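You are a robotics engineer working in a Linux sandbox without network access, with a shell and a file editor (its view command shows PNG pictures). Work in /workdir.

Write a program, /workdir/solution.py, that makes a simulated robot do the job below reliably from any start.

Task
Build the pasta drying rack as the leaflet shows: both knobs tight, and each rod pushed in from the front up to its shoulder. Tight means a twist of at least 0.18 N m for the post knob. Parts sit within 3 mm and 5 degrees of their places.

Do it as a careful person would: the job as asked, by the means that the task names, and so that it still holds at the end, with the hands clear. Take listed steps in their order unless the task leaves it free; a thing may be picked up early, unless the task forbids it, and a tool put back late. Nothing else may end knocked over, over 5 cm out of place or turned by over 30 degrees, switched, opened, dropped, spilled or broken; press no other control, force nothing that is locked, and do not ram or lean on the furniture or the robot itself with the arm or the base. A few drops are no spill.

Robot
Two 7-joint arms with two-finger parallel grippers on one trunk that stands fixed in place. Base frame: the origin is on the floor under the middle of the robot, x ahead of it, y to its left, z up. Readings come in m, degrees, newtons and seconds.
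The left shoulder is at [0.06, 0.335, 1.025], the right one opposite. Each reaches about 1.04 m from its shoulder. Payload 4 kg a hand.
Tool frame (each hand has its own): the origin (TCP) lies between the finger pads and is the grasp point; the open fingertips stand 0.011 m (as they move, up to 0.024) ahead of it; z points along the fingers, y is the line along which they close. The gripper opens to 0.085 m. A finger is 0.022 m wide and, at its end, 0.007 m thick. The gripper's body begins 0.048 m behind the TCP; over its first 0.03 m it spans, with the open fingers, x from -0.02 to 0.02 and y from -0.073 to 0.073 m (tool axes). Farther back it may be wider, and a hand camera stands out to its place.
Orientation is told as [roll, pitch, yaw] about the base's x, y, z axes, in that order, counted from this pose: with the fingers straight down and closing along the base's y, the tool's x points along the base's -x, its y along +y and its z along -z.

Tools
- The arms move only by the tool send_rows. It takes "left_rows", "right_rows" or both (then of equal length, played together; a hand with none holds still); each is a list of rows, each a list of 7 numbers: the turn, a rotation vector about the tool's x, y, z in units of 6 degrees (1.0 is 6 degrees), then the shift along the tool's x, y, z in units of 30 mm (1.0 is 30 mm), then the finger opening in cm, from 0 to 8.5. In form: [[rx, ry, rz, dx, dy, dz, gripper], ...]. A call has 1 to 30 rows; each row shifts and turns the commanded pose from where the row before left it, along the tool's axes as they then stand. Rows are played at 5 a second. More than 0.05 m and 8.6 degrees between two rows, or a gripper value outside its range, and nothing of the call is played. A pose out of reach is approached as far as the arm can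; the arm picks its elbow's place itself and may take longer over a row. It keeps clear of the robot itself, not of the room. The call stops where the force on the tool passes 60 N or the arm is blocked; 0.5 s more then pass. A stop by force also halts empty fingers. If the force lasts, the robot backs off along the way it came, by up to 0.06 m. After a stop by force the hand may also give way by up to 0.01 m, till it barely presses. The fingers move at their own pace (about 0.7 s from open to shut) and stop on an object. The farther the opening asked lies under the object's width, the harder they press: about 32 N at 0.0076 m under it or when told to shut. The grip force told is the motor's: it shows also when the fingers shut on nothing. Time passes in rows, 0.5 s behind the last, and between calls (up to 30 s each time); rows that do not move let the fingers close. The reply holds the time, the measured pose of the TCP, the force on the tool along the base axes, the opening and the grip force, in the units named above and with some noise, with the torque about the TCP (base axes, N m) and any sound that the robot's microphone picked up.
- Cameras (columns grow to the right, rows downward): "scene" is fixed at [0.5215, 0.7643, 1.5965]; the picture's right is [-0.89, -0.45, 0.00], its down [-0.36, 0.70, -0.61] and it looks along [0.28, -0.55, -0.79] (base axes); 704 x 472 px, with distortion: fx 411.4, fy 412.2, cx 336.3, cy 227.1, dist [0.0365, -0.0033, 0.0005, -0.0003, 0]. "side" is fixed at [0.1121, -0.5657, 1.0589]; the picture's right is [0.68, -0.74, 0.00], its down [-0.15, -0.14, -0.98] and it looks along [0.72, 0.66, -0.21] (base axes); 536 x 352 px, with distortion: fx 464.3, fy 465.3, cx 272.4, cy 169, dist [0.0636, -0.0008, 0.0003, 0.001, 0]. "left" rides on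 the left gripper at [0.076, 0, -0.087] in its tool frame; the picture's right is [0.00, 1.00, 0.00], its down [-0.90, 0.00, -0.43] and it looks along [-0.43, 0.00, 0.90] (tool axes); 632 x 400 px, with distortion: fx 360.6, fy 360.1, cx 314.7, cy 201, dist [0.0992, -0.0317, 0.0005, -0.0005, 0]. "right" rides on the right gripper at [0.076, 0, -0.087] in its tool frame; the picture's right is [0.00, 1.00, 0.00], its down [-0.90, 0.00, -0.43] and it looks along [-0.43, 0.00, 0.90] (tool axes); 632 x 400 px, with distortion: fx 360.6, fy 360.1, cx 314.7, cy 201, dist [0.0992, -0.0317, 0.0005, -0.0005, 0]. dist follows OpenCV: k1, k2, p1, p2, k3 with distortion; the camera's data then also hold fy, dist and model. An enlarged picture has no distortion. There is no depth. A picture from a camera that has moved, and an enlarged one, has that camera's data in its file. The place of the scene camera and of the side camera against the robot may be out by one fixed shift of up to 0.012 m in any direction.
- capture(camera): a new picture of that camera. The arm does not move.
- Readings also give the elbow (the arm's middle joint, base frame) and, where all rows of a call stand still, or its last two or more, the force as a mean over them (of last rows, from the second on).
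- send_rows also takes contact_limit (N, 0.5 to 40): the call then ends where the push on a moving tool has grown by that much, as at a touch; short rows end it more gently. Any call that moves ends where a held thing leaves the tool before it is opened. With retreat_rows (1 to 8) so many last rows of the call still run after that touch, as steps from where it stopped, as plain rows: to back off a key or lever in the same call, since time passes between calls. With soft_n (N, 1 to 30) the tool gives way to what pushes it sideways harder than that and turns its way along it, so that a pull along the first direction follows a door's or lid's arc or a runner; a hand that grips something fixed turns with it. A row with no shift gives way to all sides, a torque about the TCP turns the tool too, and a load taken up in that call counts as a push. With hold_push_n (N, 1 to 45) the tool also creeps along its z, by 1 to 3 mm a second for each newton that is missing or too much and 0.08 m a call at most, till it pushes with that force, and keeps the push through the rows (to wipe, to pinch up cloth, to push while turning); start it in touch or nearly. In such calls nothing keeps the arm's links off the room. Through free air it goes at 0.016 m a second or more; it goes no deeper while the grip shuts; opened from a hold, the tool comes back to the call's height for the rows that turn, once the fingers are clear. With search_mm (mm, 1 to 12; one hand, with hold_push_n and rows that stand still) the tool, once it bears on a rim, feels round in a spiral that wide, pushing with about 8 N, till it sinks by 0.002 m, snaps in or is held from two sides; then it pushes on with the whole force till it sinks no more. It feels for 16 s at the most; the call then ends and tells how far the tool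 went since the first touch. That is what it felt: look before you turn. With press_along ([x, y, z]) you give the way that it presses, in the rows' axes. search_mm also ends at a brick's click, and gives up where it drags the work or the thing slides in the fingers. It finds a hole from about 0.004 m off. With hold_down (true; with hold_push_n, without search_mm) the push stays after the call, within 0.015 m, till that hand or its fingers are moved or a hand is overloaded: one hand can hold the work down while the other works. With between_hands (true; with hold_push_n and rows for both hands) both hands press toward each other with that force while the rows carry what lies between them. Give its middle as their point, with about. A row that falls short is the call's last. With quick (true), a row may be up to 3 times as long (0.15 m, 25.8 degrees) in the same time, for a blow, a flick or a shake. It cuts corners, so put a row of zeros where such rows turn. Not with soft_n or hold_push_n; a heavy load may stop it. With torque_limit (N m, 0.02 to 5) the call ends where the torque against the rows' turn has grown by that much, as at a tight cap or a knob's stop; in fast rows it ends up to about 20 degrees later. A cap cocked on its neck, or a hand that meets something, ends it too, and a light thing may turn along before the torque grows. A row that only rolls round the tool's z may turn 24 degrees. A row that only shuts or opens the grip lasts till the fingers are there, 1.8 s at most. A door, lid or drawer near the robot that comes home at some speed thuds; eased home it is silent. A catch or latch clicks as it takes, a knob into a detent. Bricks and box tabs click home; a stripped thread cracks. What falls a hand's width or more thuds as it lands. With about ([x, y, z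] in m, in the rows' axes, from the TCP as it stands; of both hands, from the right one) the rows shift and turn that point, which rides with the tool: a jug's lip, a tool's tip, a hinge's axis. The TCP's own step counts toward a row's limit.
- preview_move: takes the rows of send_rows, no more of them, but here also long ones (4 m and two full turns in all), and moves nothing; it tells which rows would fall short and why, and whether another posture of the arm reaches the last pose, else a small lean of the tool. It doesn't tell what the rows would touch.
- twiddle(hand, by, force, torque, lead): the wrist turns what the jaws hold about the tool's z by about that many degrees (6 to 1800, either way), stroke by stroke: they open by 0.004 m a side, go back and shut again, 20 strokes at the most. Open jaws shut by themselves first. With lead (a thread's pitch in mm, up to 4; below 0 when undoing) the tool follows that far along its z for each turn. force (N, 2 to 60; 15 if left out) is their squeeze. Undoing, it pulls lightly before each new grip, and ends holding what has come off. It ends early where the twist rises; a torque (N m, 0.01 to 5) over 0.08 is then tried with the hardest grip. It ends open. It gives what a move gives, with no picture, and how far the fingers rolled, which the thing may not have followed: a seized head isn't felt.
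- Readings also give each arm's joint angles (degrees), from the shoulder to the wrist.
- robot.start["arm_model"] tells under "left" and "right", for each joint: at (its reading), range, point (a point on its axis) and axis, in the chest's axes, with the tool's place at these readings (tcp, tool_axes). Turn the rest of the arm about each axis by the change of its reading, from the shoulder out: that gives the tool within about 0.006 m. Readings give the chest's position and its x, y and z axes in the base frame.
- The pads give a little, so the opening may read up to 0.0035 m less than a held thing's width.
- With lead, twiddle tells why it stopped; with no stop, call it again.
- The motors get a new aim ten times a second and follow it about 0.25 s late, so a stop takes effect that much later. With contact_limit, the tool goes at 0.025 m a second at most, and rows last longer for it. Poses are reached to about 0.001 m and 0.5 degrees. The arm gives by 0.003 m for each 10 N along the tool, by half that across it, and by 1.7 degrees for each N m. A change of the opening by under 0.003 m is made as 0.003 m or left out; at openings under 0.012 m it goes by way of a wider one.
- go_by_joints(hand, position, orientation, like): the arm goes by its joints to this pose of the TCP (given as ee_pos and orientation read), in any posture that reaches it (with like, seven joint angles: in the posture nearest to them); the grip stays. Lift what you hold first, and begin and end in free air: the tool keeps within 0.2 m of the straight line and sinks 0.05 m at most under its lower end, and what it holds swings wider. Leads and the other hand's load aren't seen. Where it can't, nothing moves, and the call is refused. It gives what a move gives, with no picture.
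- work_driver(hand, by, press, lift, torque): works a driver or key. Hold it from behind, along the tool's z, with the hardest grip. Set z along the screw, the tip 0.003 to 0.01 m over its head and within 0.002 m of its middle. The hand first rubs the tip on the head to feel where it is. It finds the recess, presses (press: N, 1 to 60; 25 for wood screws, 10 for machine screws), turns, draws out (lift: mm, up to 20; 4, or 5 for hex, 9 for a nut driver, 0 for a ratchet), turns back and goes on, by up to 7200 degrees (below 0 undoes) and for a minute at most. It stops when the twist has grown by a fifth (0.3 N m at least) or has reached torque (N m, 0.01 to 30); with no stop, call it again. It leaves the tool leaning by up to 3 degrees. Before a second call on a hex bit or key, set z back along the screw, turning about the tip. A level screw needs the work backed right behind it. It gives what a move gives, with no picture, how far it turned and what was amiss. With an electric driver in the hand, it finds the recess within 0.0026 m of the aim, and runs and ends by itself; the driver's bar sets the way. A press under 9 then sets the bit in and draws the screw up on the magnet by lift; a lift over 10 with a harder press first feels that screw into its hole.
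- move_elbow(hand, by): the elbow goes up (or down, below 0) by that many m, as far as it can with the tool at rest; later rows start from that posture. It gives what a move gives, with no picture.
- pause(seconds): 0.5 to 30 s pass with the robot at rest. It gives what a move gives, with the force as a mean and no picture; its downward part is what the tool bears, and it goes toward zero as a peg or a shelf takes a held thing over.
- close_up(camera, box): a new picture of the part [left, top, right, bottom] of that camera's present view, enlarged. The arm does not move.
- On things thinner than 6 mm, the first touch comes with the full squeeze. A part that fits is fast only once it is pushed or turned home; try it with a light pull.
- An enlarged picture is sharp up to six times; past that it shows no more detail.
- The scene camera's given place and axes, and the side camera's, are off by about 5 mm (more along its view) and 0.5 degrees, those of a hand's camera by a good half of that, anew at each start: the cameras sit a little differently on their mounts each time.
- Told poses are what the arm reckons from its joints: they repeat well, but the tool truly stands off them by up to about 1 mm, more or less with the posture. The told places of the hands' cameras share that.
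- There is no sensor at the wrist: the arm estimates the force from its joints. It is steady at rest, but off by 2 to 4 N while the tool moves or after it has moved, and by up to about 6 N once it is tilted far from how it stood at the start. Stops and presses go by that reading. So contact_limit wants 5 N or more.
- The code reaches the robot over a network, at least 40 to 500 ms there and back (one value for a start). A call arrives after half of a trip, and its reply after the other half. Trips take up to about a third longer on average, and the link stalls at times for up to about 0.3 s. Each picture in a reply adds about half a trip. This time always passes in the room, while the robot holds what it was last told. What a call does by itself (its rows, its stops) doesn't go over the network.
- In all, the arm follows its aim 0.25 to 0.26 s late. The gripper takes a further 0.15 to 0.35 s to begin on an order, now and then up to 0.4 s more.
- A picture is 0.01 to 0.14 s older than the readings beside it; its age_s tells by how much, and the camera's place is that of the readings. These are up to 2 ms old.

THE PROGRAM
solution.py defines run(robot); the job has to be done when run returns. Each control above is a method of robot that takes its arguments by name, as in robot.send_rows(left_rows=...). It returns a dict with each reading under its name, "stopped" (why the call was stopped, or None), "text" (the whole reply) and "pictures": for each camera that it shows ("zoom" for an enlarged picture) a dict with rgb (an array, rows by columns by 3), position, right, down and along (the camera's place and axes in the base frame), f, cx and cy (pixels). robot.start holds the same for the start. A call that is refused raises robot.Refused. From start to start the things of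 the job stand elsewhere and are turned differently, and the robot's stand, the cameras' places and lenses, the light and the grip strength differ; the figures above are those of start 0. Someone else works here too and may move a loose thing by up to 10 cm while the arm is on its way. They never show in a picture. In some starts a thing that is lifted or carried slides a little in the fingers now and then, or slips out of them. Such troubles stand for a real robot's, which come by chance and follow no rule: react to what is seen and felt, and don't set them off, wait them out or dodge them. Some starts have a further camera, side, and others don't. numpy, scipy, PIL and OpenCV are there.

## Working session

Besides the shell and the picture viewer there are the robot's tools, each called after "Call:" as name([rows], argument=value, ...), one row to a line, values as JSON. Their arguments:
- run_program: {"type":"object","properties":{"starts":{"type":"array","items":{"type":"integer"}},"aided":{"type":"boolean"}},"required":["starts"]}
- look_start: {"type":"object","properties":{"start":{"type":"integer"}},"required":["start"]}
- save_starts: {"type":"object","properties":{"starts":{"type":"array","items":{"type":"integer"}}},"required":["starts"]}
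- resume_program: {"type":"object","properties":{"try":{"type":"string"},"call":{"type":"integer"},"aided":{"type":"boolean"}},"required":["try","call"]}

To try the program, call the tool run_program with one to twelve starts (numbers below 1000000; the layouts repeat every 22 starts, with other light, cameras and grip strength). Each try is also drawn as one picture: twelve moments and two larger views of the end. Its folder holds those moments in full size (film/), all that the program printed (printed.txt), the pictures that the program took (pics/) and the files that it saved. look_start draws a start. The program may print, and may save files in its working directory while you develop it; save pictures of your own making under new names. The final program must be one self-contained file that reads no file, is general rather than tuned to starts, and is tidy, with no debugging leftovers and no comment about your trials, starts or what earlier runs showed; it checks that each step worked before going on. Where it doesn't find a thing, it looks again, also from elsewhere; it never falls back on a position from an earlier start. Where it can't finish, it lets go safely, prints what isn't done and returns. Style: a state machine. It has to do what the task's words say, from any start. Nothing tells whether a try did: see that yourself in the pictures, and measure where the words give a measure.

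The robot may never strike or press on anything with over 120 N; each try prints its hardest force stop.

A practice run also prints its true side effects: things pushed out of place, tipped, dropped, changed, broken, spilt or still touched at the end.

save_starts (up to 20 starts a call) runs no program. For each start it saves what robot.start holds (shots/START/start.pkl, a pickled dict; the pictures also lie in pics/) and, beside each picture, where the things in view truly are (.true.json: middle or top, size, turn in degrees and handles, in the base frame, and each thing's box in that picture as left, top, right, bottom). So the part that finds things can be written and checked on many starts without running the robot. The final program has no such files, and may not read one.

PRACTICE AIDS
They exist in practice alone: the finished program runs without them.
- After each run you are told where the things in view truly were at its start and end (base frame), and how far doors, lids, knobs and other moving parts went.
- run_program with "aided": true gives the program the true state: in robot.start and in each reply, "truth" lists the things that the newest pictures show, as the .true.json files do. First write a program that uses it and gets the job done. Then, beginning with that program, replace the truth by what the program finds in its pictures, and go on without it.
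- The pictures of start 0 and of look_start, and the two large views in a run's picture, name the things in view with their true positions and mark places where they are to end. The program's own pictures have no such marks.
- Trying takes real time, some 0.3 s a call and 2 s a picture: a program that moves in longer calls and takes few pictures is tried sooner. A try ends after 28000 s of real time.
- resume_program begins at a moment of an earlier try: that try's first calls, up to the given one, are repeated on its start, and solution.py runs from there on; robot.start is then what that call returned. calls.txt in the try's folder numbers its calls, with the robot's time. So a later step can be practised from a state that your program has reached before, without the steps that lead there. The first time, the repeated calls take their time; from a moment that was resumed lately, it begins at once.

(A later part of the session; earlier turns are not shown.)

```bash
cd /workdir && cat src/d_vision.py src/e_table.py
```

```text
# ---------------------------------------------------------------- seeing

# Tint of each material against the table top, as log(red / green) and log(blue / green),
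# the spread of both, and the range of its log brightness against the table top.
MATERIALS = {
    "table": ((0.0, 0.0), (0.12, 0.10), (-1.5, 1.0)),
    "marble": ((0.27, -0.22), (0.09, 0.09), (-0.8, 2.0)),
    "steel": ((0.23, -0.18), (0.10, 0.10), (-1.0, 2.0)),
    "beech": ((0.43, -0.49), (0.13, 0.12), (-0.8, 2.0)),
    "oak": ((0.58, -0.56), (0.15, 0.11), (-1.0, 2.0)),
    "walnut": ((0.62, -0.45), (0.16, 0.14), (-2.5, -0.2)),
    "red": ((1.30, -0.22), (0.33, 0.18), (-2.5, 1.0)),
    "green": ((-0.25, -0.48), (0.22, 0.16), (-2.5, 1.0)),
}


class View:
    """A picture of a hand camera, with the camera's place and what the arms hide in it."""

    def __init__(self, picture, arm, arm_balls):
        self.rgb = np.asarray(picture["rgb"], np.float32)
        self.size = np.array(self.rgb.shape[1::-1])
        self.focal = np.array([picture["f"], picture.get("fy", picture["f"])])
        self.centre = np.array([picture["cx"], picture["cy"]])
        self.distortion = np.array(picture.get("dist", [0] * 5), float)
        axes = Rotation.from_matrix(np.column_stack([picture[key] for key in ("right", "down", "along")]))
        self.arm, self.told, self.nudge = arm, pose(picture["position"], axes.as_matrix()), np.zeros(6)
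        logs = np.log(cv2.GaussianBlur(self.rgb, (0, 0), 0.8) + 4)
        self.tint = np.dstack([logs[..., 0] - logs[..., 1], logs[..., 2] - logs[..., 1], logs[..., 1]])
        blue = (self.tint[..., 1] - self.tint[..., 0] > 0.25) & (self.tint[..., 1] > 0) & (self.tint[..., 2] > 3.8)
        if blue.mean() > 0.03:
            arm.table_tint = np.median(self.tint[blue], axis=0)
        self.tint -= arm.table_tint
        self.maps = {}
        self.arm_range = self.range_to(*arm_balls)

    @property
    def pose(self):
        return self.told @ small_move(self.arm.mount + self.nudge)

    def range_to(self, centres, radii):
        """For every fourth pixel, how far away the nearest of the balls is."""
        pixels = np.dstack(np.meshgrid(*(np.arange(1.5, n, 4) for n in self.size)))
        flat = cv2.undistortPoints(((pixels - self.centre) / self.focal).reshape(-1, 1, 2), np.eye(3), self.distortion)
        rays = unit(np.c_[flat[:, 0], np.ones(len(flat))]).astype(np.float32)
        centres, radii = carry(inv(self.pose), centres), np.maximum(radii, 7 * MM)
        ahead = (centres[:, 2] > 0) & (norm(centres, axis=1) > radii + 12 * MM)
        along = rays @ centres[ahead].T.astype(np.float32)
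        inside = along ** 2 + (radii ** 2 - dot(centres, centres))[ahead].astype(np.float32)
        return np.where(inside > 0, along, np.inf).min(axis=1).reshape(pixels.shape[:2])

    def likeness(self, colour):
        """For each pixel, from 0 to 1, how much it looks like the material."""
        if colour not in self.maps:
            tint, spread, (darkest, lightest) = MATERIALS[colour]
            off = np.sum(((self.tint[..., :2] - tint) / spread) ** 2, axis=-1)
            off += ((self.tint[..., 2] - np.clip(self.tint[..., 2], darkest, lightest)) / 0.15) ** 2
            self.maps[colour] = (1 / (1 + (off / 2.2) ** 3)).astype(np.float32)
        return self.maps[colour]

    def project(self, points):
        local = carry(inv(self.pose), points)
        flat = np.clip(local[..., :2] / np.maximum(local[..., 2:], MM), -1.3, 1.3)
        k1, k2, p1, p2, k3 = self.distortion
        r2 = dot(flat, flat)[..., None]
        flat = flat * (1 + r2 * (k1 + r2 * (k2 + r2 * k3)) + 2 * (flat @ (p2, p1))[..., None]) + r2 * (p2, p1)
        return flat * self.focal + self.centre

    def shows(self, points, parts=()):
        """Which of the points are in the picture, hidden neither by an arm nor by one of the parts."""
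        pixels, eye = self.project(points), self.pose[:3, 3]
        shown = np.all((pixels > 3) & (pixels < self.size - 4), axis=-1)
        column, row = (pixels[shown] // 4).astype(int).T
        shown[shown] = norm(points[shown] - eye, axis=-1) < self.arm_range[row, column]
        return shown & in_sight(eye, points, parts)


def in_sight(eye, points, parts):
    clear = np.ones(len(points), bool)
    for part in parts:
        back = inv(part.pose)
        local_eye, local = carry(back, eye), carry(back, points)
        for solid in part.shape.solids:
            clear &= solid.entry(local_eye, local) > 1
    return clear


def sample(image, pixels):
    return cv2.remap(image, pixels.astype(np.float32), None, cv2.INTER_LINEAR, borderMode=cv2.BORDER_REPLICATE)


class Contour:
    """The outline that a part should show in a view, and where the picture has it."""

    def __init__(self, view, part, others):
        eye = view.pose[:3, 3]
        local_eye = carry(inv(part.pose), eye)
        pieces = part.shape.solids + part.shape.holes
        outlines = [piece.outline(local_eye) for piece in pieces]
        colours = np.repeat([piece.colour for piece in pieces], [len(outline[0]) for outline in outlines])
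        points, ways, outward = (np.concatenate(column) for column in zip(*outlines))
        beside = points + outward * norm(points - local_eye, axis=1, keepdims=True) * 2 / view.focal[0]
        keep = view.shows(carry(part.pose, beside), [other for other in others if other is not part])
        for solid in part.shape.solids:
            keep &= (colours == "hole") | (solid.entry(local_eye, beside) > np.where(colours == solid.colour, 9, 1))
        self.view, self.part, self.points, self.colours = view, part, points[keep], colours[keep]
        here, ahead, aside = (self.pixels(step[keep] * MM) for step in (0 * ways, ways, outward))
        self.normals = unit(ahead - here)[:, ::-1] * (1, -1)
        self.normals *= np.sign(dot(self.normals, aside - here))[:, None]
        self.found, self.quality = here, np.zeros(len(here))

    def pixels(self, step=0):
        return self.view.project(carry(self.part.pose, self.points + step))

    def misses(self):
        return dot(self.normals, self.found - self.pixels())

    def slopes(self):
        """How the outline moves, in pixels, with the part's pose and with the camera's."""
        camera, points = self.view.pose, carry(self.part.pose, self.points)
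        local = carry(inv(camera), points)
        pull = np.c_[self.normals, -dot(self.normals, local[:, :2]) / local[:, 2]] * self.view.focal[0] / local[:, 2:]
        base = pull @ camera[:3, :3].T
        return np.c_[base, np.cross(points - self.part.pose[:3, 3], base)], -np.c_[pull, np.cross(local, pull)]

    def search(self, spread):
        """Looks across the outline for the edge of each point's material, as far as the pose may be out."""
        here = self.pixels()
        reach = np.clip(2.8 * norm(self.slopes()[0] @ spread, axis=1), 2.5, 45)[:, None]
        steps = np.arange(-int(reach.max()) - 4, int(reach.max()) + 5)
        line = here[:, None] + steps[:, None] * self.normals[:, None]
        lines = [line + k * (self.normals[:, ::-1] * (1, -1))[:, None] for k in (-1, 0, 1)]
        rgb = np.mean([sample(self.view.rgb, pixels) for pixels in lines], axis=0)
        inner, outer, change = rgb[:, :-4], rgb[:, 4:], (rgb[:, 3:-1] - rgb[:, 1:-3]) / 2
        shading = dot(change, unit(inner))
        strength = np.sqrt(np.maximum(dot(change, change) - 0.94 * shading ** 2, 0))
        plausible = np.zeros_like(strength)
        for colour in set(self.colours):
            rows = self.colours == colour
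            if colour == "hole":
                strength[rows] = np.maximum(shading[rows], 0) * 0.4
                plausible[rows] = np.clip(3 * (1 - inner[rows].sum(axis=2) / (outer[rows].sum(axis=2) + 1)), 0, 1)
            else:
                like = sample(self.view.likeness(colour), line[rows])
                plausible[rows] = like[:, :-4] * (1 - 0.7 * like[:, 4:])
        before, at, after = strength[:, :-2], strength[:, 1:-1], strength[:, 2:]
        quality = plausible[:, 1:-1] * at ** 2 / (at ** 2 + 16) * (at >= np.maximum(before, after))
        offsets = steps[3:-3] + np.clip((after - before) / (4 * at - 2 * (before + after) + 1e-6), -0.5, 0.5)
        quality *= np.abs(offsets) < reach
        best = np.arange(len(here)), np.argmax(quality * np.exp(-(offsets / reach) ** 2), axis=1)
        self.found, self.quality = here + offsets[best][:, None] * self.normals, quality[best]

    def support(self):
        """For each point, from 0 to 1, how well the picture bears it out."""
        return np.minimum(self.quality * 4, 1) * np.exp(-(self.misses() / 1.5) ** 2)


def leeway(level, height, tilt, heading):
    """The six ways (columns) in which a pose may be out: in mm level and in height, in degrees of tilt and heading."""
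    return np.diag(np.r_[np.array([level, level, height]) * MM, np.radians([tilt, tilt, heading])])


ARM_LEEWAY = leeway(0.7, 0.7, 0.1, 0.1)
MOUNT_LEEWAY = leeway(3, 4, 0.4, 0.4)
INDEPENDENT_POINTS = 40                         # an outline counts for no more points, as they err together


def fit(views, leeways, others, mounts=False):
    """Moves the parts, the keys of leeways, till their outlines agree with the views.

    Each view is nudged too, so parts seen together come out right against each other.
    With mounts, the cameras' seats on the hands are measured as well.
    Returns for each part the share of its outline that the pictures bear out.
    """
    parts = list(leeways)
    arms = list(dict.fromkeys(view.arm for view in views)) if mounts else []
    slots = {item: np.arange(6) + 6 * k for k, item in enumerate(parts + views + arms)}
    plays = [*leeways.values()] + [ARM_LEEWAY] * len(views) + [MOUNT_LEEWAY] * len(arms)
    stiffness = block_diag(*(inv(play @ play.T) for play in plays))
    first = [part.pose for part in parts]
    for narrowing in (1, 0.6, 0.3, 0.12, 0, 0):
        contours = [Contour(view, part, others) for view in views for part in parts]
        contours = [contour for contour in contours if len(contour.points) > 3]
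        for contour in contours:
            contour.search(np.c_[leeways[contour.part], MOUNT_LEEWAY if mounts else ARM_LEEWAY] * narrowing)
        for easing in (1, 0.5, 0.25):
            offsets = ([difference(part.pose, old) for part, old in zip(parts, first)]
                       + [view.nudge for view in views] + [arm.mount for arm in arms])
            matrix, vector = stiffness.copy(), -stiffness @ np.concatenate(offsets)
            for contour in contours:
                by_part, by_camera = contour.slopes()
                items = [contour.part, contour.view] + [contour.view.arm] * mounts
                columns = np.concatenate([slots[item] for item in items])
                slopes, misses = np.hstack([by_part] + [by_camera] * (len(items) - 1)), contour.misses()
                scale = 0.7 + norm(by_part @ leeways[contour.part], axis=1) * narrowing * easing
                share = min(1, INDEPENDENT_POINTS / len(misses))
                weighted = slopes.T * share * contour.quality / (1 + (misses / scale) ** 2) / scale
                matrix[np.ix_(columns, columns)] += weighted @ slopes
                vector[columns] += weighted @ misses
            step = np.linalg.solve(matrix, vector)
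            for part in parts:
                part.pose = moved(part.pose, step[slots[part]])
            for view in views:
                view.nudge = view.nudge + step[slots[view]]
            for arm in arms:
                arm.mount = arm.mount + step[slots[arm]]
    support = {part: np.concatenate([c.support() for c in contours if c.part is part] + [np.zeros(5)])
               for part in parts}
    return {part: values.mean() for part, values in support.items()}


def fitted_alone(views, shape, frame, play, others):
    """The support for a part of that shape near a pose, and the pose that fits best. The views stay as they are."""
    part, nudges = Part(shape, frame), [view.nudge for view in views]
    support = fit(views, {part: play}, others)[part]
    for view, nudge in zip(views, nudges):
        view.nudge = nudge
    return support, part.pose


class Chart:
    """The views laid together as seen from above."""

    CORNER, EXTENT = np.array([0.2, -1.0]), np.array([1.15, 2.05])

    def __init__(self, views, standing=(), cell=3 * MM):
        self.views, self.standing, self.cell = views, standing, cell
        self.grid = self.CORNER + cell * np.dstack(np.indices((self.EXTENT / cell).astype(int)))

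    def layers(self, colours, height):
        """For each view the likeness to the colours in a level plane, and where it shows that plane."""
        points = np.dstack([self.grid, np.full(self.grid.shape[:2], height)])
        for view in self.views:
            shown = view.shows(points.reshape(-1, 3), self.standing).reshape(points.shape[:2])
            pixels = view.project(points)
            yield np.array([sample(view.likeness(colour), pixels) * shown for colour in colours]), shown

    def mean(self, colours, height):
        total = count = 0
        for likeness, shown in self.layers(colours, height):
            total, count = total + likeness, count + shown
        return (total / np.maximum(count, 1)).astype(np.float32), count

    def sharpest(self, colour, heights):
        """The height at which the views agree best on where the colour is."""
        def agreement(height):
            (likeness,), count = self.mean([colour], height)
            return np.sum(likeness ** 2 * (count > 1) * count) / (np.sum(likeness * (count > 1) * count) + 1)
        return max(heights, key=agreement)

    def stencil(self, shape, frame, colours):
        """For each colour, the weights that pick out the shape lying in that pose."""
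        radius = int(norm(carry(frame, shape.corners)[:, :2], axis=1).max() / self.cell) + 8
        masks = np.zeros((len(colours), 2 * radius + 1, 2 * radius + 1), np.float32)
        for solid in shape.solids:
            corners = (carry(frame, solid.corners)[:, 1::-1] / self.cell + radius) * 16
            cv2.fillConvexPoly(masks[colours.index(solid.colour)], cv2.convexHull(corners.astype(np.int32)), 1, shift=4)
        away = ndimage.distance_transform_edt(masks.sum(axis=0) == 0) * self.cell
        border = (away > 4 * MM) & (away < 14 * MM)
        masks /= masks.sum(axis=(1, 2), keepdims=True)
        masks[0] -= border / border.sum()
        masks[1:] *= 0.3
        return masks

    def guesses(self, shape, level, region, most):
        """Spots in the region where the shape may lie on a top of that height, the likeliest first."""
        colours = list(dict.fromkeys(solid.colour for solid in shape.solids))
        stance = shape.stances[0]
        layers, _ = self.mean(colours, level + 0.6 * carry(stance, shape.corners)[:, 2].max())
        headings = np.arange(0, 1 if shape is KNOB else 360 if len(colours) > 1 else 180, 4)
        score, heading = np.zeros(layers.shape[1:]), np.zeros(layers.shape[1:])
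        for angle in headings:
            masks = self.stencil(shape, turn(Z, angle) @ stance, colours)
            match = sum(cv2.filter2D(layer, -1, mask) for layer, mask in zip(layers, masks))
            score, heading = np.maximum(score, match), np.where(match > score, angle, heading)
        score, result = score * region, []
        while len(result) < most and score.max() > 0.25:
            cell = np.unravel_index(score.argmax(), score.shape)
            spot = pose(np.r_[self.grid[cell], level]) @ turn(Z, heading[cell])
            result.append(spot)
            corners = (carry(spot @ stance, shape.corners)[:, :2] - self.CORNER)[:, ::-1] / self.cell
            hull = cv2.convexHull(corners.round().astype(np.int32))
            cv2.fillConvexPoly(score, hull, 0)
            cv2.polylines(score, [hull], True, 0, 3)
        return result
# ---------------------------------------------------------------- what is on the table

SEEN = 0.55                                     # share of an outline that has to be borne out to find a part
STILL_SEEN = 0.42                               # and to confirm one
LYING_LEEWAY = leeway(4, 1.5, 0.5, 2)
FOUND_LEEWAY = leeway(4, 6, 2, 2)
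FRESH_LEEWAY = leeway(2.5, 2.5, 1.2, 1.5)
FITTED_LEEWAY = {FOOT: leeway(2, 0.4, 0.08, 0.5), POST: leeway(1.5, 0.4, 0.5, 1), BEAM: leeway(2.5, 0.4, 0.15, 0.5),
                 KNOB: leeway(2, 2, 0.5, 1), ROD: leeway(2.5, 1, 1, 1)}


class Table:
    """The table top, the parts on it, and where other things stand."""

    def __init__(self, height):
        self.height, self.parts = height, []
        self.inside = self.room = None          # charts of the distance to the edge and to other things

    def every(self, shape, fitted=None):
        return [part for part in self.parts if part.shape is shape and fitted in (None, part.fitted)]

    def standing(self):
        return [part for part in self.parts if part.fitted]

    def loose(self):
        return [part for part in self.parts if not part.fitted and part.shape is not FOOT]

    def find_top(self, views):
        """The table top's rough height, from the wooden parts on it, and its outline."""
        self.height = Chart(views, cell=8 * MM).sharpest("beech", np.arange(0.6, 0.92, 0.01)) - 18 * MM
        chart = Chart(views)
        (blue,), _ = chart.mean(["table"], self.height)
        labels, count = ndimage.label(ndimage.binary_opening(blue > 0.5, iterations=3))
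        if not count:
            raise Trouble("the table top is not in view")
        cells = np.argwhere(labels.T == np.bincount(labels[labels > 0]).argmax()).astype(np.int32)
        top = cv2.fillConvexPoly(np.zeros(blue.shape, np.uint8), cv2.convexHull(cells), 1)
        self.inside = (ndimage.distance_transform_edt(top) - ndimage.distance_transform_edt(1 - top)) * chart.cell

    def find_room(self, views):
        """Whatever hides the table top in every view and is no part is taken for a tall thing."""
        chart = Chart(views)
        free = np.any([blue > 0.3 for (blue,), _ in chart.layers(["table"], self.height)], axis=0)
        points = np.dstack([chart.grid, np.full(free.shape, self.height + 10 * MM)])
        for part in self.parts:
            free |= part.distance(points) < 15 * MM
        free[:np.argwhere(self.inside > 20 * MM)[:, 0].min()] = True
        self.room = ndimage.distance_transform_edt(~ndimage.binary_opening(~free, np.ones((21, 21)))) * chart.cell

    @staticmethod
    def read(chart, points):
        cells = ((points[..., :2] - Chart.CORNER) / Chart.EXTENT * chart.shape).astype(int)
        return chart[tuple(np.moveaxis(np.clip(cells, 0, np.array(chart.shape) - 1), -1, 0))]

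    def clearance(self, centres, radii, but=()):
        """For each set of balls, the least gap to the table top, the parts and the tall things."""
        gaps = centres[..., 2] - self.height
        if self.room is not None:
            gaps = np.minimum(gaps, self.read(self.room, centres))
        low, high = centres.reshape(-1, 3).min(axis=0) - 0.1, centres.reshape(-1, 3).max(axis=0) + 0.1
        for part in self.parts:
            corners = carry(part.pose, part.shape.corners)
            if part not in but and np.all(corners.max(axis=0) > low) and np.all(corners.min(axis=0) < high):
                gaps = np.minimum(gaps, part.distance(centres))
        return (gaps - radii).min(axis=-1)

    def missing(self):
        return [shape for shape in SHAPES if len(self.every(shape)) < shape.count]

    def adopt(self, views, shape, frames):
        """Adds missing parts of that shape, where the views bear out one of the poses."""
        found = [fitted_alone(views, shape, frame, FOUND_LEEWAY, self.standing()) for frame in frames]
        for support, frame in sorted(found, key=lambda pair: -pair[0]):
            if support > SEEN and shape in self.missing() and not self.taken(Part(shape, frame)):
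                self.parts.append(Part(shape, frame))

    def find_missing(self, views, raised=(0,)):
        """Looks for the missing parts on the table top, or that many mm above it; for rods first on their rest."""
        chart = Chart(views, self.standing())
        for shape in self.missing():
            for lift in (17,) * (shape is ROD) + raised:
                if shape in self.missing():
                    spots = chart.guesses(shape, self.height + lift * MM, self.inside > -10 * MM, shape.count + 3)
                    self.adopt(views, shape, [spot @ lie for spot in spots for lie in shape.lies()])

    def settle(self, part):
        """A part that seems to lie just above the top, or in it, lies on it."""
        lowest = carry(part.pose, part.shape.corners)[:, 2].min() - self.height
        stance = min((stance @ symmetry for stance in part.shape.stances for symmetry in part.shape.symmetries),
                     key=lambda frame: norm(frame[2, :3] - part.pose[2, :3]))
        rise = self.height + carry(stance, part.shape.middle)[2] - part.middle[2]
        if rise > -3 * MM and lowest < 3 * MM:
            part.pose = pose(rise * Z) @ part.pose

    def refresh(self, views, parts):
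        """Brings loose parts up to date with the views. Returns those that are not seen where they were."""
        before = {part: part.pose for part in parts}
        support = fit(views, {part: LYING_LEEWAY for part in parts}, self.parts)
        for part in parts:
            self.settle(part)
            if support[part] < SEEN:
                part.pose = before[part]
        return [part for part in parts if support[part] < STILL_SEEN]

    def measure(self, views, parts, play=None):
        """Brings parts of the rack up to date with the views, if these show them all. The first may have more play."""
        before = {part: part.pose for part in parts}
        leeways = {part: FITTED_LEEWAY[part.shape] for part in parts}
        if play is not None:
            leeways[parts[0]] = play
        seen = min(fit(views, leeways, self.parts).values()) >= STILL_SEEN
        if not seen:
            for part in parts:
                part.pose = before[part]
        return seen

    def move_rack(self, foot):
        """If the foot has been found anew, the old one takes its place, with all that stands on it."""
        (found,) = self.every(FOOT)
        shift = found.like(foot.pose) @ inv(foot.pose)
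        self.parts[self.parts.index(found)] = foot
        for part in self.parts:
            if part.fitted or part is foot:
                part.pose = shift @ part.pose

    def taken(self, part):
        """Whether a known part is already where this one would be."""
        line = carry(part.pose, part.shape.balls[:, :3])
        for other in self.parts:
            if REST not in (part.shape, other.shape):
                levelled = line + np.clip(other.middle[2] - line[:, 2:], -12 * MM, 12 * MM) * Z
                if np.mean(other.distance(levelled) < 3 * MM) > 0.35:
                    return True
        return False

    def calibrate(self, views):
        """Measures the cameras' mounts and the table top's height on the parts."""
        for _ in range(2):
            fit(views, {part: FOUND_LEEWAY for part in self.parts}, self.parts, mounts=True)
        self.height = carry(self.every(FOOT)[0].pose, FOOT.corners)[:4, 2].mean()
```

```bash
cd /workdir && cat src/f_motion.py
```

```text
# ---------------------------------------------------------------- moving

FINGERS_DOWN = np.diag([-1.0, 1.0, -1.0])

# What a travelling arm keeps clear: of things, of the trunk, of the other arm, and its load of the table's edge.
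MARGINS = np.array([20, 20, 60, 10]) * MM

# One of several tool paths that were offered to an arm, with its postures along it.
Way = namedtuple("Way", "cost index path postures")


def gap_between(balls, others):
    """For each set of balls, the least gap to the other balls."""
    (centres, radii), (other_centres, other_radii) = balls, others
    other_centres = other_centres.reshape(-1, 3)
    squares = dot(centres, centres)[..., None] + dot(other_centres, other_centres) - 2 * centres @ other_centres.T
    gaps = np.sqrt(np.maximum(squares, 0)) - np.resize(other_radii, len(other_centres))
    return (gaps.min(axis=-1) - radii).min(axis=-1)


def backed(tool, distance):
    return tool @ pose(-distance * Z)


class Arm:
    """One arm with its gripper and camera. Both arms share the dict of readings."""

    def __init__(self, name, robot, readings, table):
        self.name, self.robot, self.readings, self.table = name, robot, readings, table
        chest = pose(readings["chest position"], np.transpose(readings["chest axes"]))
        self.linkage = Linkage(readings["arm_model"][name], chest)
        self.other = None
        self.aim, self.opening = self.tool, min(self.gap, WIDE_OPEN)     # as last commanded
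        self.load = self.grip = None                                     # the held part, and its pose in the tool
        self.mount, self.table_tint = np.zeros(6), np.zeros(3)           # of the camera
        self.whim, self.chance = 0.0, np.random.default_rng(0)           # to do things another way after troubles
        self.parking = leaning(self.linkage.shoulder + (0.44, 0.14 * self.linkage.side, 0.09), 0, 15)

    @property
    def tool(self):
        axes = Rotation.from_euler("xyz", self.readings[self.name + "_orientation"], degrees=True).as_matrix()
        return pose(self.readings[self.name + "_ee_pos"], axes @ FINGERS_DOWN)

    @property
    def posture(self):
        return np.array(self.readings[self.name + "_joint angles"], float)

    @property
    def gap(self):
        return self.readings[self.name + "_finger_gap"]

    def body(self, opening=None):
        """The balls of the hand and its load in the tool frame."""
        balls = hand_balls(self.gap if opening is None else opening)
        if self.load:
            load = self.load.shape.balls
            balls = np.vstack([balls, np.c_[carry(self.grip, load[:, :3]), load[:, 3]]])
        return balls

    def play_of_load(self):
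        """How the load may be out: it can slide and swing between the pads, but hardly against them."""
        axes, lever = self.tool[:3, :3], self.load.pose[:3, 3] - carry(self.tool, PAD)
        shifts, turns = axes * (5, 1.2, 5) * MM, axes * np.radians([0.6, 2.5, 0.6])
        return np.block([[shifts, np.cross(turns.T, lever).T], [0 * shifts, turns]])

    def balls(self, body=None):
        """The balls of the arm as it stands."""
        centres, radii = self.linkage.balls(self.posture, self.body() if body is None else body)
        return centres[0] + (self.tool - self.linkage.forward(self.posture)[0])[:3, 3], radii

    # -- single calls

    def call(self, control, **arguments):
        try:
            reply = getattr(self.robot, control)(**arguments)
        except self.robot.Refused as refusal:
            raise NoWay(f"{control} was refused: {refusal}") from None
        self.readings.update(reply)
        for arm in (self, self.other):
            if arm.load and arm.gap < 4 * MM:
                lost, arm.load, arm.aim = arm.load, None, arm.tool
                self.table.parts.remove(lost)
                raise Trouble(f"the {lost.shape.name} has slipped out of the {arm.name} hand")
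            if arm.load:
                arm.load.pose = arm.tool @ arm.grip
        return reply

    def play(self, rows, end, **guards):
        """Sends rows that lead to the pose end. Tells whether the tool got there."""
        for first in range(0, len(rows), 30):
            reply = self.call("send_rows", **{self.name + "_rows": rows[first:first + 30]}, **guards)
            if reply["stopped"] or "out of reach" in reply["text"] or "search_mm" in guards:
                self.aim = self.tool
                return False
        self.aim = end
        return True

    def row(self, step=np.eye(4)):
        degrees = Rotation.from_matrix(step[:3, :3]).as_rotvec(degrees=True)
        return np.r_[degrees / 6, step[:3, 3] / 0.03, self.opening * 100].tolist()

    def slide(self, *targets, pace=20 * MM, degrees=7.6, **guards):
        """Moves the tool in straight lines, at most pace and degrees to a row."""
        rows, last = [], self.aim
        for target in targets:
            start, (distance, angle) = last, apart(target, last)
            count = int(max(distance / pace, angle / degrees)) + 1
            for share in np.arange(1, count + 1) / count:
                following = moved(start, share * difference(target, start))
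                rows.append(self.row(inv(last) @ following))
                last = following
        return self.play(rows, last, **guards)

    def feel(self, target, limit=8):
        """Moves slowly, and stops at a touch."""
        return self.slide(target, pace=5 * MM, contact_limit=limit)

    def creep(self, target, point):
        """Like feel, but makes up for how far a point of the tool frame lags behind its aim."""
        return self.feel(pose(carry(self.aim, point) - carry(self.tool, point)) @ target)

    def fingers(self, opening):
        if opening != self.opening:
            self.opening = opening
            self.play([self.row()], self.aim)

    def hold(self, part):
        self.load, self.grip = part, inv(self.tool) @ part.pose

    def let_go(self, opening):
        self.load = None
        self.fingers(opening)

    def picture(self):
        arms = [arm.balls(hand_balls(arm.gap)) for arm in (self, self.other)]
        picture = self.call("capture", camera=self.name)["pictures"][self.name]
        return View(picture, self, [np.concatenate(column) for column in zip(*arms)])

    # -- planning

    def gaps(self, balls, but, avoid):
        """For each set of the arm's balls, the gaps to things, to the trunk and to the balls to avoid."""
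        centres, radii = balls
        trunk = (centres[:, :-5, 0] - radii[:-5]).min(axis=1) - self.linkage.shoulder[0]
        return np.c_[self.table.clearance(centres, radii, but), trunk,
                     gap_between(balls, avoid) if avoid else np.ones(len(trunk))]

    def ways(self, paths, body, costs=0.0, but=(), margins=(1.5 * MM, 10 * MM, 6 * MM), avoid=None, haste=0.0):
        """Yields, the easiest first, the tool paths that the arm can follow without touching anything."""
        paths = np.asarray(paths)
        lowest = (paths[..., 2, :3] @ body[:, :3].T + paths[..., 2, 3:] - body[:, 3]).min(axis=(1, 2))
        span = norm(paths[..., :3, 3] - self.linkage.lengths[2] * paths[..., :3, 2] - self.linkage.shoulder, axis=-1)
        hopeful = np.flatnonzero((lowest > self.table.height) & (span.max(axis=1) < self.linkage.lengths[:2].sum()))
        postures, strain = self.linkage.follow(paths[hopeful])
        strain += (costs + self.chance.uniform(0, self.whim, len(paths)))[hopeful, None]
        strain += haste * np.abs(postures[:, 0] - self.posture).max(axis=-1) / 100
        for k in np.argsort(strain.min(axis=1)):
            for s in np.argsort(strain[k])[[0, 4]]:
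                if np.isfinite(strain[k, s]):
                    if np.all(self.gaps(self.linkage.balls(postures[k, :, s], body), but, avoid) > margins[:3]):
                        yield Way(strain[k, s], hopeful[k], paths[hopeful[k]], postures[k, :, s])
                        break

    def best_way(self, *arguments, **options):
        return next(self.ways(*arguments, **options), None)

    def easiest(self, tool, near):
        """The posture for a tool pose that is easiest and not far from another one, or None."""
        postures = self.linkage.postures(tool)
        costs = self.linkage.strain(postures) + np.abs(postures - near).max(axis=-1) / 400
        return postures[costs.argmin()] if np.isfinite(costs.min()) else None

    def room(self, postures, offsets=0.0):
        """For each posture the gaps that MARGINS are meant for."""
        centres, radii = self.linkage.balls(postures, self.body())
        inside = np.ones(len(centres))
        if self.load:
            middles = self.linkage.forward(postures)[0] @ self.grip @ np.r_[self.load.shape.middle, 1]
            inside = self.table.read(self.table.inside, middles)
        return np.c_[self.gaps((centres + offsets, radii), [self.load], self.other.balls()), inside]

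    def can_stand(self, tool):
        posture = self.easiest(tool, self.posture)
        return posture is not None and np.all(self.room([posture]) > MARGINS)

    def route(self, goal):
        """Postures through which the arm gets to the goal posture, clear of everything; None if there are none."""
        start, nodes = self.posture, []
        slack = (self.tool - self.linkage.forward(start)[0])[:3, 3]
        for end in (start, goal, (start + goal) / 2):
            tool = self.linkage.forward(end)[0]
            nodes += [self.easiest(pose((ahead, 0, up)) @ tool, end)
                      for ahead in (0, -0.09, 0.06) for up in (0.06, 0.16, 0.3)]
        nodes = [start, goal] + [node for node in nodes + [self.easiest(self.parking, start)] if node is not None]
        ends = np.r_[self.room([start], slack), self.room([goal])]
        margins = np.tile(MARGINS, (len(nodes), 1))
        margins[:2] = np.minimum(MARGINS, ends - np.array([3, 3, 3, 40]) * MM)
        margins[:, 3] = margins[:, 3].min()
        queue, reached = [(0.0, 0.0, [0])] if ends[1, :3].min() > 0 else [], set()
        while queue:
            _, length, chain = heapq.heappop(queue)
            if chain[-1] in reached:
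                continue
            if len(chain) > 1:
                a, b = chain[-2:]
                shares = np.linspace(0, 1, int(np.abs(nodes[b] - nodes[a]).max() / 2.5) + 3)[:, None]
                gaps = self.room(nodes[a] + shares * (nodes[b] - nodes[a]), ((1 - shares) * slack * (a == 0))[:, None])
                if np.any(gaps < margins[a] + shares * (margins[b] - margins[a])):
                    continue
            if chain[-1] == 1:
                return [nodes[k] for k in chain]
            reached.add(chain[-1])
            for k in set(range(len(nodes))) - reached:
                longer = length + norm(nodes[k] - nodes[chain[-1]]) + 20
                heapq.heappush(queue, (longer + norm(nodes[k] - goal), longer, chain + [k]))
        return None

    def legs(self, start, end):
        """The ends of the legs of a move by the joints, each so short that the tool strays little."""
        line = np.linspace(start, end, 9)
        points = self.linkage.forward(line)[0][:, :3, 3]
        stray = norm(points - np.linspace(points[0], points[-1], 9), axis=1).max()
        if stray < 0.1 and points[:, 2].min() > points[[0, -1], 2].min() - 0.02:
            return [end]
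        return self.legs(start, line[4]) + self.legs(line[4], end)

    # -- whole moves

    def travel(self, tool, posture=None):
        """Goes to a tool pose by the joints, round whatever is in the way."""
        posture = self.easiest(tool, self.posture) if posture is None else posture
        if posture is None:
            raise NoWay(f"the {self.name} arm does not reach that far")
        route = self.route(posture)
        if route is None and not self.other.load and self.other.park():
            route = self.route(posture)
        if route is None:
            raise NoWay(f"the {self.name} arm finds no free way")
        legs = [leg for start, end in zip(route, route[1:]) for leg in self.legs(start, end)]
        for leg in legs:
            target = self.linkage.forward(leg)[0]
            axes = target[:3, :3] @ FINGERS_DOWN
            yaw, pitch = np.arctan2(axes[1, 0], axes[0, 0]), np.arctan2(-axes[2, 0], norm(axes[:2, 0]))
            rolled = (rotations(2, yaw) @ rotations(1, pitch)).T @ axes
            reply = self.call("go_by_joints", hand=self.name, position=target[:3, 3].tolist(), like=leg.tolist(),
                              orientation=np.degrees([np.arctan2(rolled[2, 1], rolled[1, 1]), pitch, yaw]).tolist())
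            self.aim = self.tool
            if reply["stopped"]:
                raise Trouble(f"the {self.name} arm was stopped on its way: {reply['stopped']}")

    def back_off(self):
        """Draws an empty hand back from whatever it is close to."""
        if not self.load and self.room([self.posture]).min() < 12 * MM:
            self.feel(backed(self.aim, 40 * MM))

    def park(self):
        """Goes out of the way. Tells whether it had to move."""
        if apart(self.tool, self.parking)[0] < 0.01:
            return False
        self.travel(self.parking)
        return True

    def begin(self, way):
        """Goes to the start of a way, after the other arm, if idle, has made room for all of it."""
        if not self.other.load and gap_between(self.sweep(way), self.other.balls()).min() < 40 * MM:
            self.other.park()
        self.travel(way.path[0], way.postures[0])

    def sweep(self, way):
        return self.linkage.balls(way.postures, self.body())

    def look_at(self, points, subjects, distance, elevation, count=1, avoid=None, unlike=()):
        """Pictures, from different sides, in which nothing but the subjects hides the points."""
        points = np.atleast_2d(points)
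        grid = np.array(list(itertools.product(range(-135, 136, 15), (10, 22, 35, 50, 65, 80, 95), (1, 1.3, 1.7),
                                               (0, -50, 50))))
        cameras = np.tile(np.eye(4), (len(grid), 1, 1))
        angles = grid[:, [0, 1, 3]] + (0, 90, -90)
        cameras[:, :3, :3] = Rotation.from_euler("ZYZ", angles, degrees=True).as_matrix()
        sights = cameras[:, :3, 2]
        cameras[:, :3, 3] = points.mean(axis=0) - distance * grid[:, 2:3] * (sights - 0.12 * cameras[:, :3, 1])
        local = (points - cameras[:, None, :3, 3]) @ cameras[:, :3, :3]
        framed = np.all(np.abs(local[..., :2] / local[..., 2:] + (0, 0.14)) < (0.72, 0.33), axis=(1, 2))
        costs = ((grid[:, 1] - elevation) / 30) ** 2 + 2 * (grid[:, 2] - 1) + np.abs(grid[:, 3]) / 200 + 3 * ~framed
        blockers = [part for part in self.table.parts if part not in subjects]
        centres, radii = self.other.balls(hand_balls(self.other.gap))
        views = list(unlike)
        for _ in range(count):
            alike = sum(5 * np.clip(sights @ view.pose[:3, 2], 0, 1) ** 4 for view in views)
            for way in self.ways((cameras @ inv(CAMERA))[:, None], hand_balls(WIDE_OPEN), costs + alike, haste=0.5,
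                                 margins=MARGINS, avoid=avoid or self.other.balls()):
                eye = cameras[way.index, :3, 3]
                rays = np.linspace(points, eye, 30)[3:].reshape(1, -1, 3), np.zeros(1)
                if gap_between(rays, (centres, radii))[0] > 6 * MM and in_sight(eye, points, blockers).mean() > 0.6:
                    try:
                        self.travel(way.path[0], way.postures[0])
                    except NoWay:
                        continue
                    self.fingers(WIDE_OPEN)
                    views.append(self.picture())
                    break
        return views[len(unlike):]
```

```bash
cd /workdir && cat src/g_seats.py
```

```text
# ---------------------------------------------------------------- the places of the parts

HOVER = 12 * MM                                 # gap at which a part is lined up with its place
STAND_OFF = 42 * MM                             # gap at which it is first looked at

# How a part is off its place: still to go in, off the line, the angle, and still to go in for each lead.
Errors = namedtuple("Errors", "short aside angle leads")


class Seat:
    """The place of one part in the rack, and the way into it."""

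    shape = depth = None                        # depth: how far the part goes in
    out = Z                                     # the way out, in the part's frame
    leads = np.zeros((1, 3))                    # the points of the part that go in first
    viewing = 0.22, 30                          # distance and elevation from which to watch
    tolerance = 2.5 * MM, 2.8 * MM, 4.5         # of the first three Errors

    def __init__(self, name, foot, under=(), spot=0):
        self.name, self.foot, self.under, self.spot = name, foot, under, spot * MM
        self.part, self.done, self.fast = None, False, False

    def take(self, part):
        """Notes which part, if any, is in this place. A knob is not fast till it has been tightened."""
        (part or self.part).fitted = part is not None
        self.part, self.fast = part, self.shape is not KNOB

    def bases(self):
        """The parts that take this one."""
        return [seat.part for seat in self.under] or [self.foot]

    def place(self):
        raise NotImplementedError

    def short_of(self, home, distance):
        """The pose home, drawn out by that much."""
        return pose(distance * self.place()[:3, :3] @ self.out) @ home

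    def courses(self):
        """The part's possible ways in, each a list of poses, and what speaks against each."""
        homes = self.place() @ self.shape.symmetries
        steps = np.linspace(self.depth + STAND_OFF, 0, 4)
        return np.stack([self.short_of(homes, step) for step in steps], axis=1), np.zeros(len(homes))

    def way(self, arm, tool_in_part, opening, part, **options):
        """The best way in, and away again, for an arm that holds the part like this."""
        courses, costs = self.courses()
        paths = courses @ tool_in_part
        paths = np.concatenate([paths, backed(paths[:, -1:], 20 * MM), backed(paths[:, -1:], 50 * MM)], axis=1)
        return arm.best_way(paths, hand_balls(opening), costs, but=[part], **options)

    def marks(self):
        """The points to watch while the part hovers."""
        return np.vstack([carry(self.short_of(self.place(), self.depth + gap), self.leads) for gap in (MM, HOVER)])

    def errors(self, part):
        place = self.place()
        frame, out = part.like(place), place[:3, :3] @ self.out
        offset = frame[:3, 3] - place[:3, 3]
        angle = apart(frame, place)[1] if self.shape is BEAM else np.degrees(norm(frame[:3, 2] - place[:3, 2]))
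        leads = (carry(frame, self.leads) - carry(place, self.leads)) @ out
        return Errors(offset @ out, norm(np.cross(offset, out)), angle, leads)

    def holds(self, part):
        """Whether the part is some way in."""
        short, aside, angle, _ = self.errors(part)
        return -5 * MM < short < self.depth and aside < 5 * MM and angle < 10

    def is_home(self, part):
        return self.holds(part) and np.all(np.less(self.errors(part)[:3], self.tolerance))

    def at_rest(self, part):
        """The pose of a part that is home, with what is known better than the pictures tell it."""
        return self.short_of(part.like(self.place()), -self.errors(part).short)

    def enter(self, arm, tool_at):
        """Brings the part up to the mouth of its place. tool_at gives the tool's pose that far short of home."""
        lead = carry(arm.grip, self.leads).mean(axis=0)
        arm.feel(tool_at(self.depth + 7 * MM))
        for gap in (4, 2):
            arm.creep(tool_at(self.depth + gap * MM), lead)
        return lead


class PostSeat(Seat):
    shape, depth, leads = POST, TENON * MM, np.array([-TENON * MM * Z])

    def place(self):
        return self.foot.pose @ pose(self.spot * Y)

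    def drive(self, arm, tool_at, glance):
        lead = self.enter(arm, tool_at)
        arm.creep(tool_at(0), lead)
        if self.errors(arm.load).short > self.depth - 5 * MM:
            arm.play([arm.row()] * 3, None, hold_push_n=8, search_mm=3, press_along=(-arm.tool[2, :3]).tolist())
        if self.errors(arm.load).short > self.depth / 2:
            raise Trouble("the post stands on the rim of its socket")


class BeamSeat(Seat):
    shape, depth, out, viewing = BEAM, STUD * MM, X, (0.3, 30)
    leads = np.array([(-BEAM_HEIGHT / 2, 0, z) for z in POST_SPOTS]) * MM
    ABOVE, STEP, BELOW = (BEAM_HEIGHT + np.array([3, 0, -4])) * MM

    def place(self):
        """The beam's frame has x up, y to the back and z to the left."""
        tips = np.array([carry(post.pose, (POST_HEIGHT + STUD) * MM * Z) for post in self.bases()])
        left = unit((tips[0] - tips[1]) * (1, 1, 0))
        left *= np.sign(left @ self.foot.pose[:3, 1])
        middle = tips.mean(axis=0) - (STUD - BEAM_HEIGHT / 2) * MM * Z
        return pose(middle, np.column_stack([Z, np.cross(left, Z), left]))

    def at_rest(self, part):
        frame = super().at_rest(part)
        left = unit(frame[:3, 2] * (1, 1, 0))
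        return pose(frame[:3, 3], np.column_stack([Z, np.cross(left, Z), left]))

    def drive(self, arm, tool_at, glance):
        """Each stud has a step at the end of its thread. An end that rests there is lifted and set down anew."""
        lead = self.enter(arm, tool_at)
        arm.creep(tool_at(self.ABOVE), lead)
        ends = glance().leads
        if ends.max() > self.depth - 3 * MM:
            raise Trouble("the beam is not on both studs")
        for sideways in np.diff(spiral(30, 0.45 * MM), axis=0, prepend=0):
            lifted = np.where(ends < self.STEP - MM, self.BELOW, self.ABOVE)
            self.set_ends(arm, lifted - ends)
            arm.slide(pose(sideways) @ arm.aim)
            self.set_ends(arm, self.BELOW - lifted)
            ends = glance().leads
            if ends.max() < self.STEP - MM:
                self.set_ends(arm, ends.min() - ends)
                self.set_ends(arm, np.full(2, MM - ends.min()))
                return
        raise Trouble("the beam does not slide down the studs")

    def set_ends(self, arm, rises):
        place = self.place()
        tilt = np.degrees((rises[0] - rises[1]) / np.ptp(self.leads[:, 2]))
        arm.slide(pose(rises.mean() * Z) @ turn(place[:3, 1], tilt, arm.load.middle) @ arm.aim,
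                  pace=2 * MM, degrees=0.5, contact_limit=8)


class KnobSeat(Seat):
    shape, depth, viewing = KNOB, (STUD - BEAM_HEIGHT) * MM, (0.2, 18)
    ARCS = (120, 90, 60, 40)                    # degrees of one stroke
    BORE = 3.5 * MM                             # the knob drops this far over the stud before its thread begins

    def place(self):
        return self.bases()[0].pose @ pose((BEAM_HEIGHT / 2 * MM, 0, self.spot)) @ turn(Y, 90)

    def courses(self):
        """Down onto the stud, and then through one clockwise stroke."""
        starts = self.short_of(self.place(), self.depth / 2) @ self.shape.symmetries
        courses = [np.stack([pose(50 * MM * Z) @ starts] + [starts @ turn(Z, -a) for a in np.linspace(0, arc, 7)], 1)
                   for arc in self.ARCS]
        return np.concatenate(courses), np.repeat(150 / np.array(self.ARCS), len(starts))

    def drive(self, arm, tool_at, glance):
        lead = self.enter(arm, tool_at)
        arm.creep(tool_at(self.depth - self.BORE - 1.2 * MM), lead)
        short, aside, angle, _ = glance()
        if short > self.depth - 1.2 * MM or aside > 3 * MM or angle > 9:
            raise Trouble("the knob is not over the stud")


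class RodSeat(Seat):
    shape, depth, out, leads, viewing = ROD, ROD_THIN * MM, -Z, np.array([ROD_THIN * MM * Z]), (0.24, 35)
    tolerance = 1.6 * MM, 4 * MM, 7

    def place(self):
        return self.bases()[0].pose @ pose((0, -BEAM_WIDTH / 2 * MM, self.spot)) @ turn(X, -90)

    def marks(self):
        return carry(self.place(), np.outer((-2, -12, -70), Z) * MM)

    def drive(self, arm, tool_at, glance):
        """The rack tips under less force than the arm can feel, so the pictures must show the rod going in."""
        lead = self.enter(arm, tool_at)
        for short in (self.depth - 18 * MM, self.depth - 50 * MM, 30 * MM):
            if not arm.creep(tool_at(short), lead):
                raise Trouble("the rod has met something")
            seen = glance().short
            if seen > short + 8 * MM:
                raise Trouble("the rod does not go into its hole")
        self.push(arm, max(seen - short, 0))

    def push(self, arm, extra=0.0):
        """Pushes the held rod a little beyond home, which the rack's play allows, and lets the rack come upright."""
        home = self.short_of(arm.aim, -self.errors(arm.load).short)
        arm.feel(self.short_of(home, -3.5 * MM - extra), limit=7)
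        if self.errors(arm.load).short < -MM:
            arm.slide(self.short_of(home, -MM))


def seats_of(foot):
    """The places in the leaflet's order. Of two posts or knobs, the farther one comes first."""
    spots = sorted(POST_SPOTS, key=lambda spot: -carry(foot.pose, spot * MM * Y)[:2] @ (1, -0.7))
    sides = ["left" if spot > 0 else "right" for spot in spots]
    posts = [PostSeat(f"{side} post", foot, spot=spot) for side, spot in zip(sides, spots)]
    beam = BeamSeat("beam", foot, posts)
    knobs = [KnobSeat(f"{side} knob", foot, [beam], spot) for side, spot in zip(sides, spots)]
    return posts + [beam] + knobs + [RodSeat(f"rod {k + 1}", foot, [beam], z) for k, z in enumerate(ROD_SPOTS)]
```

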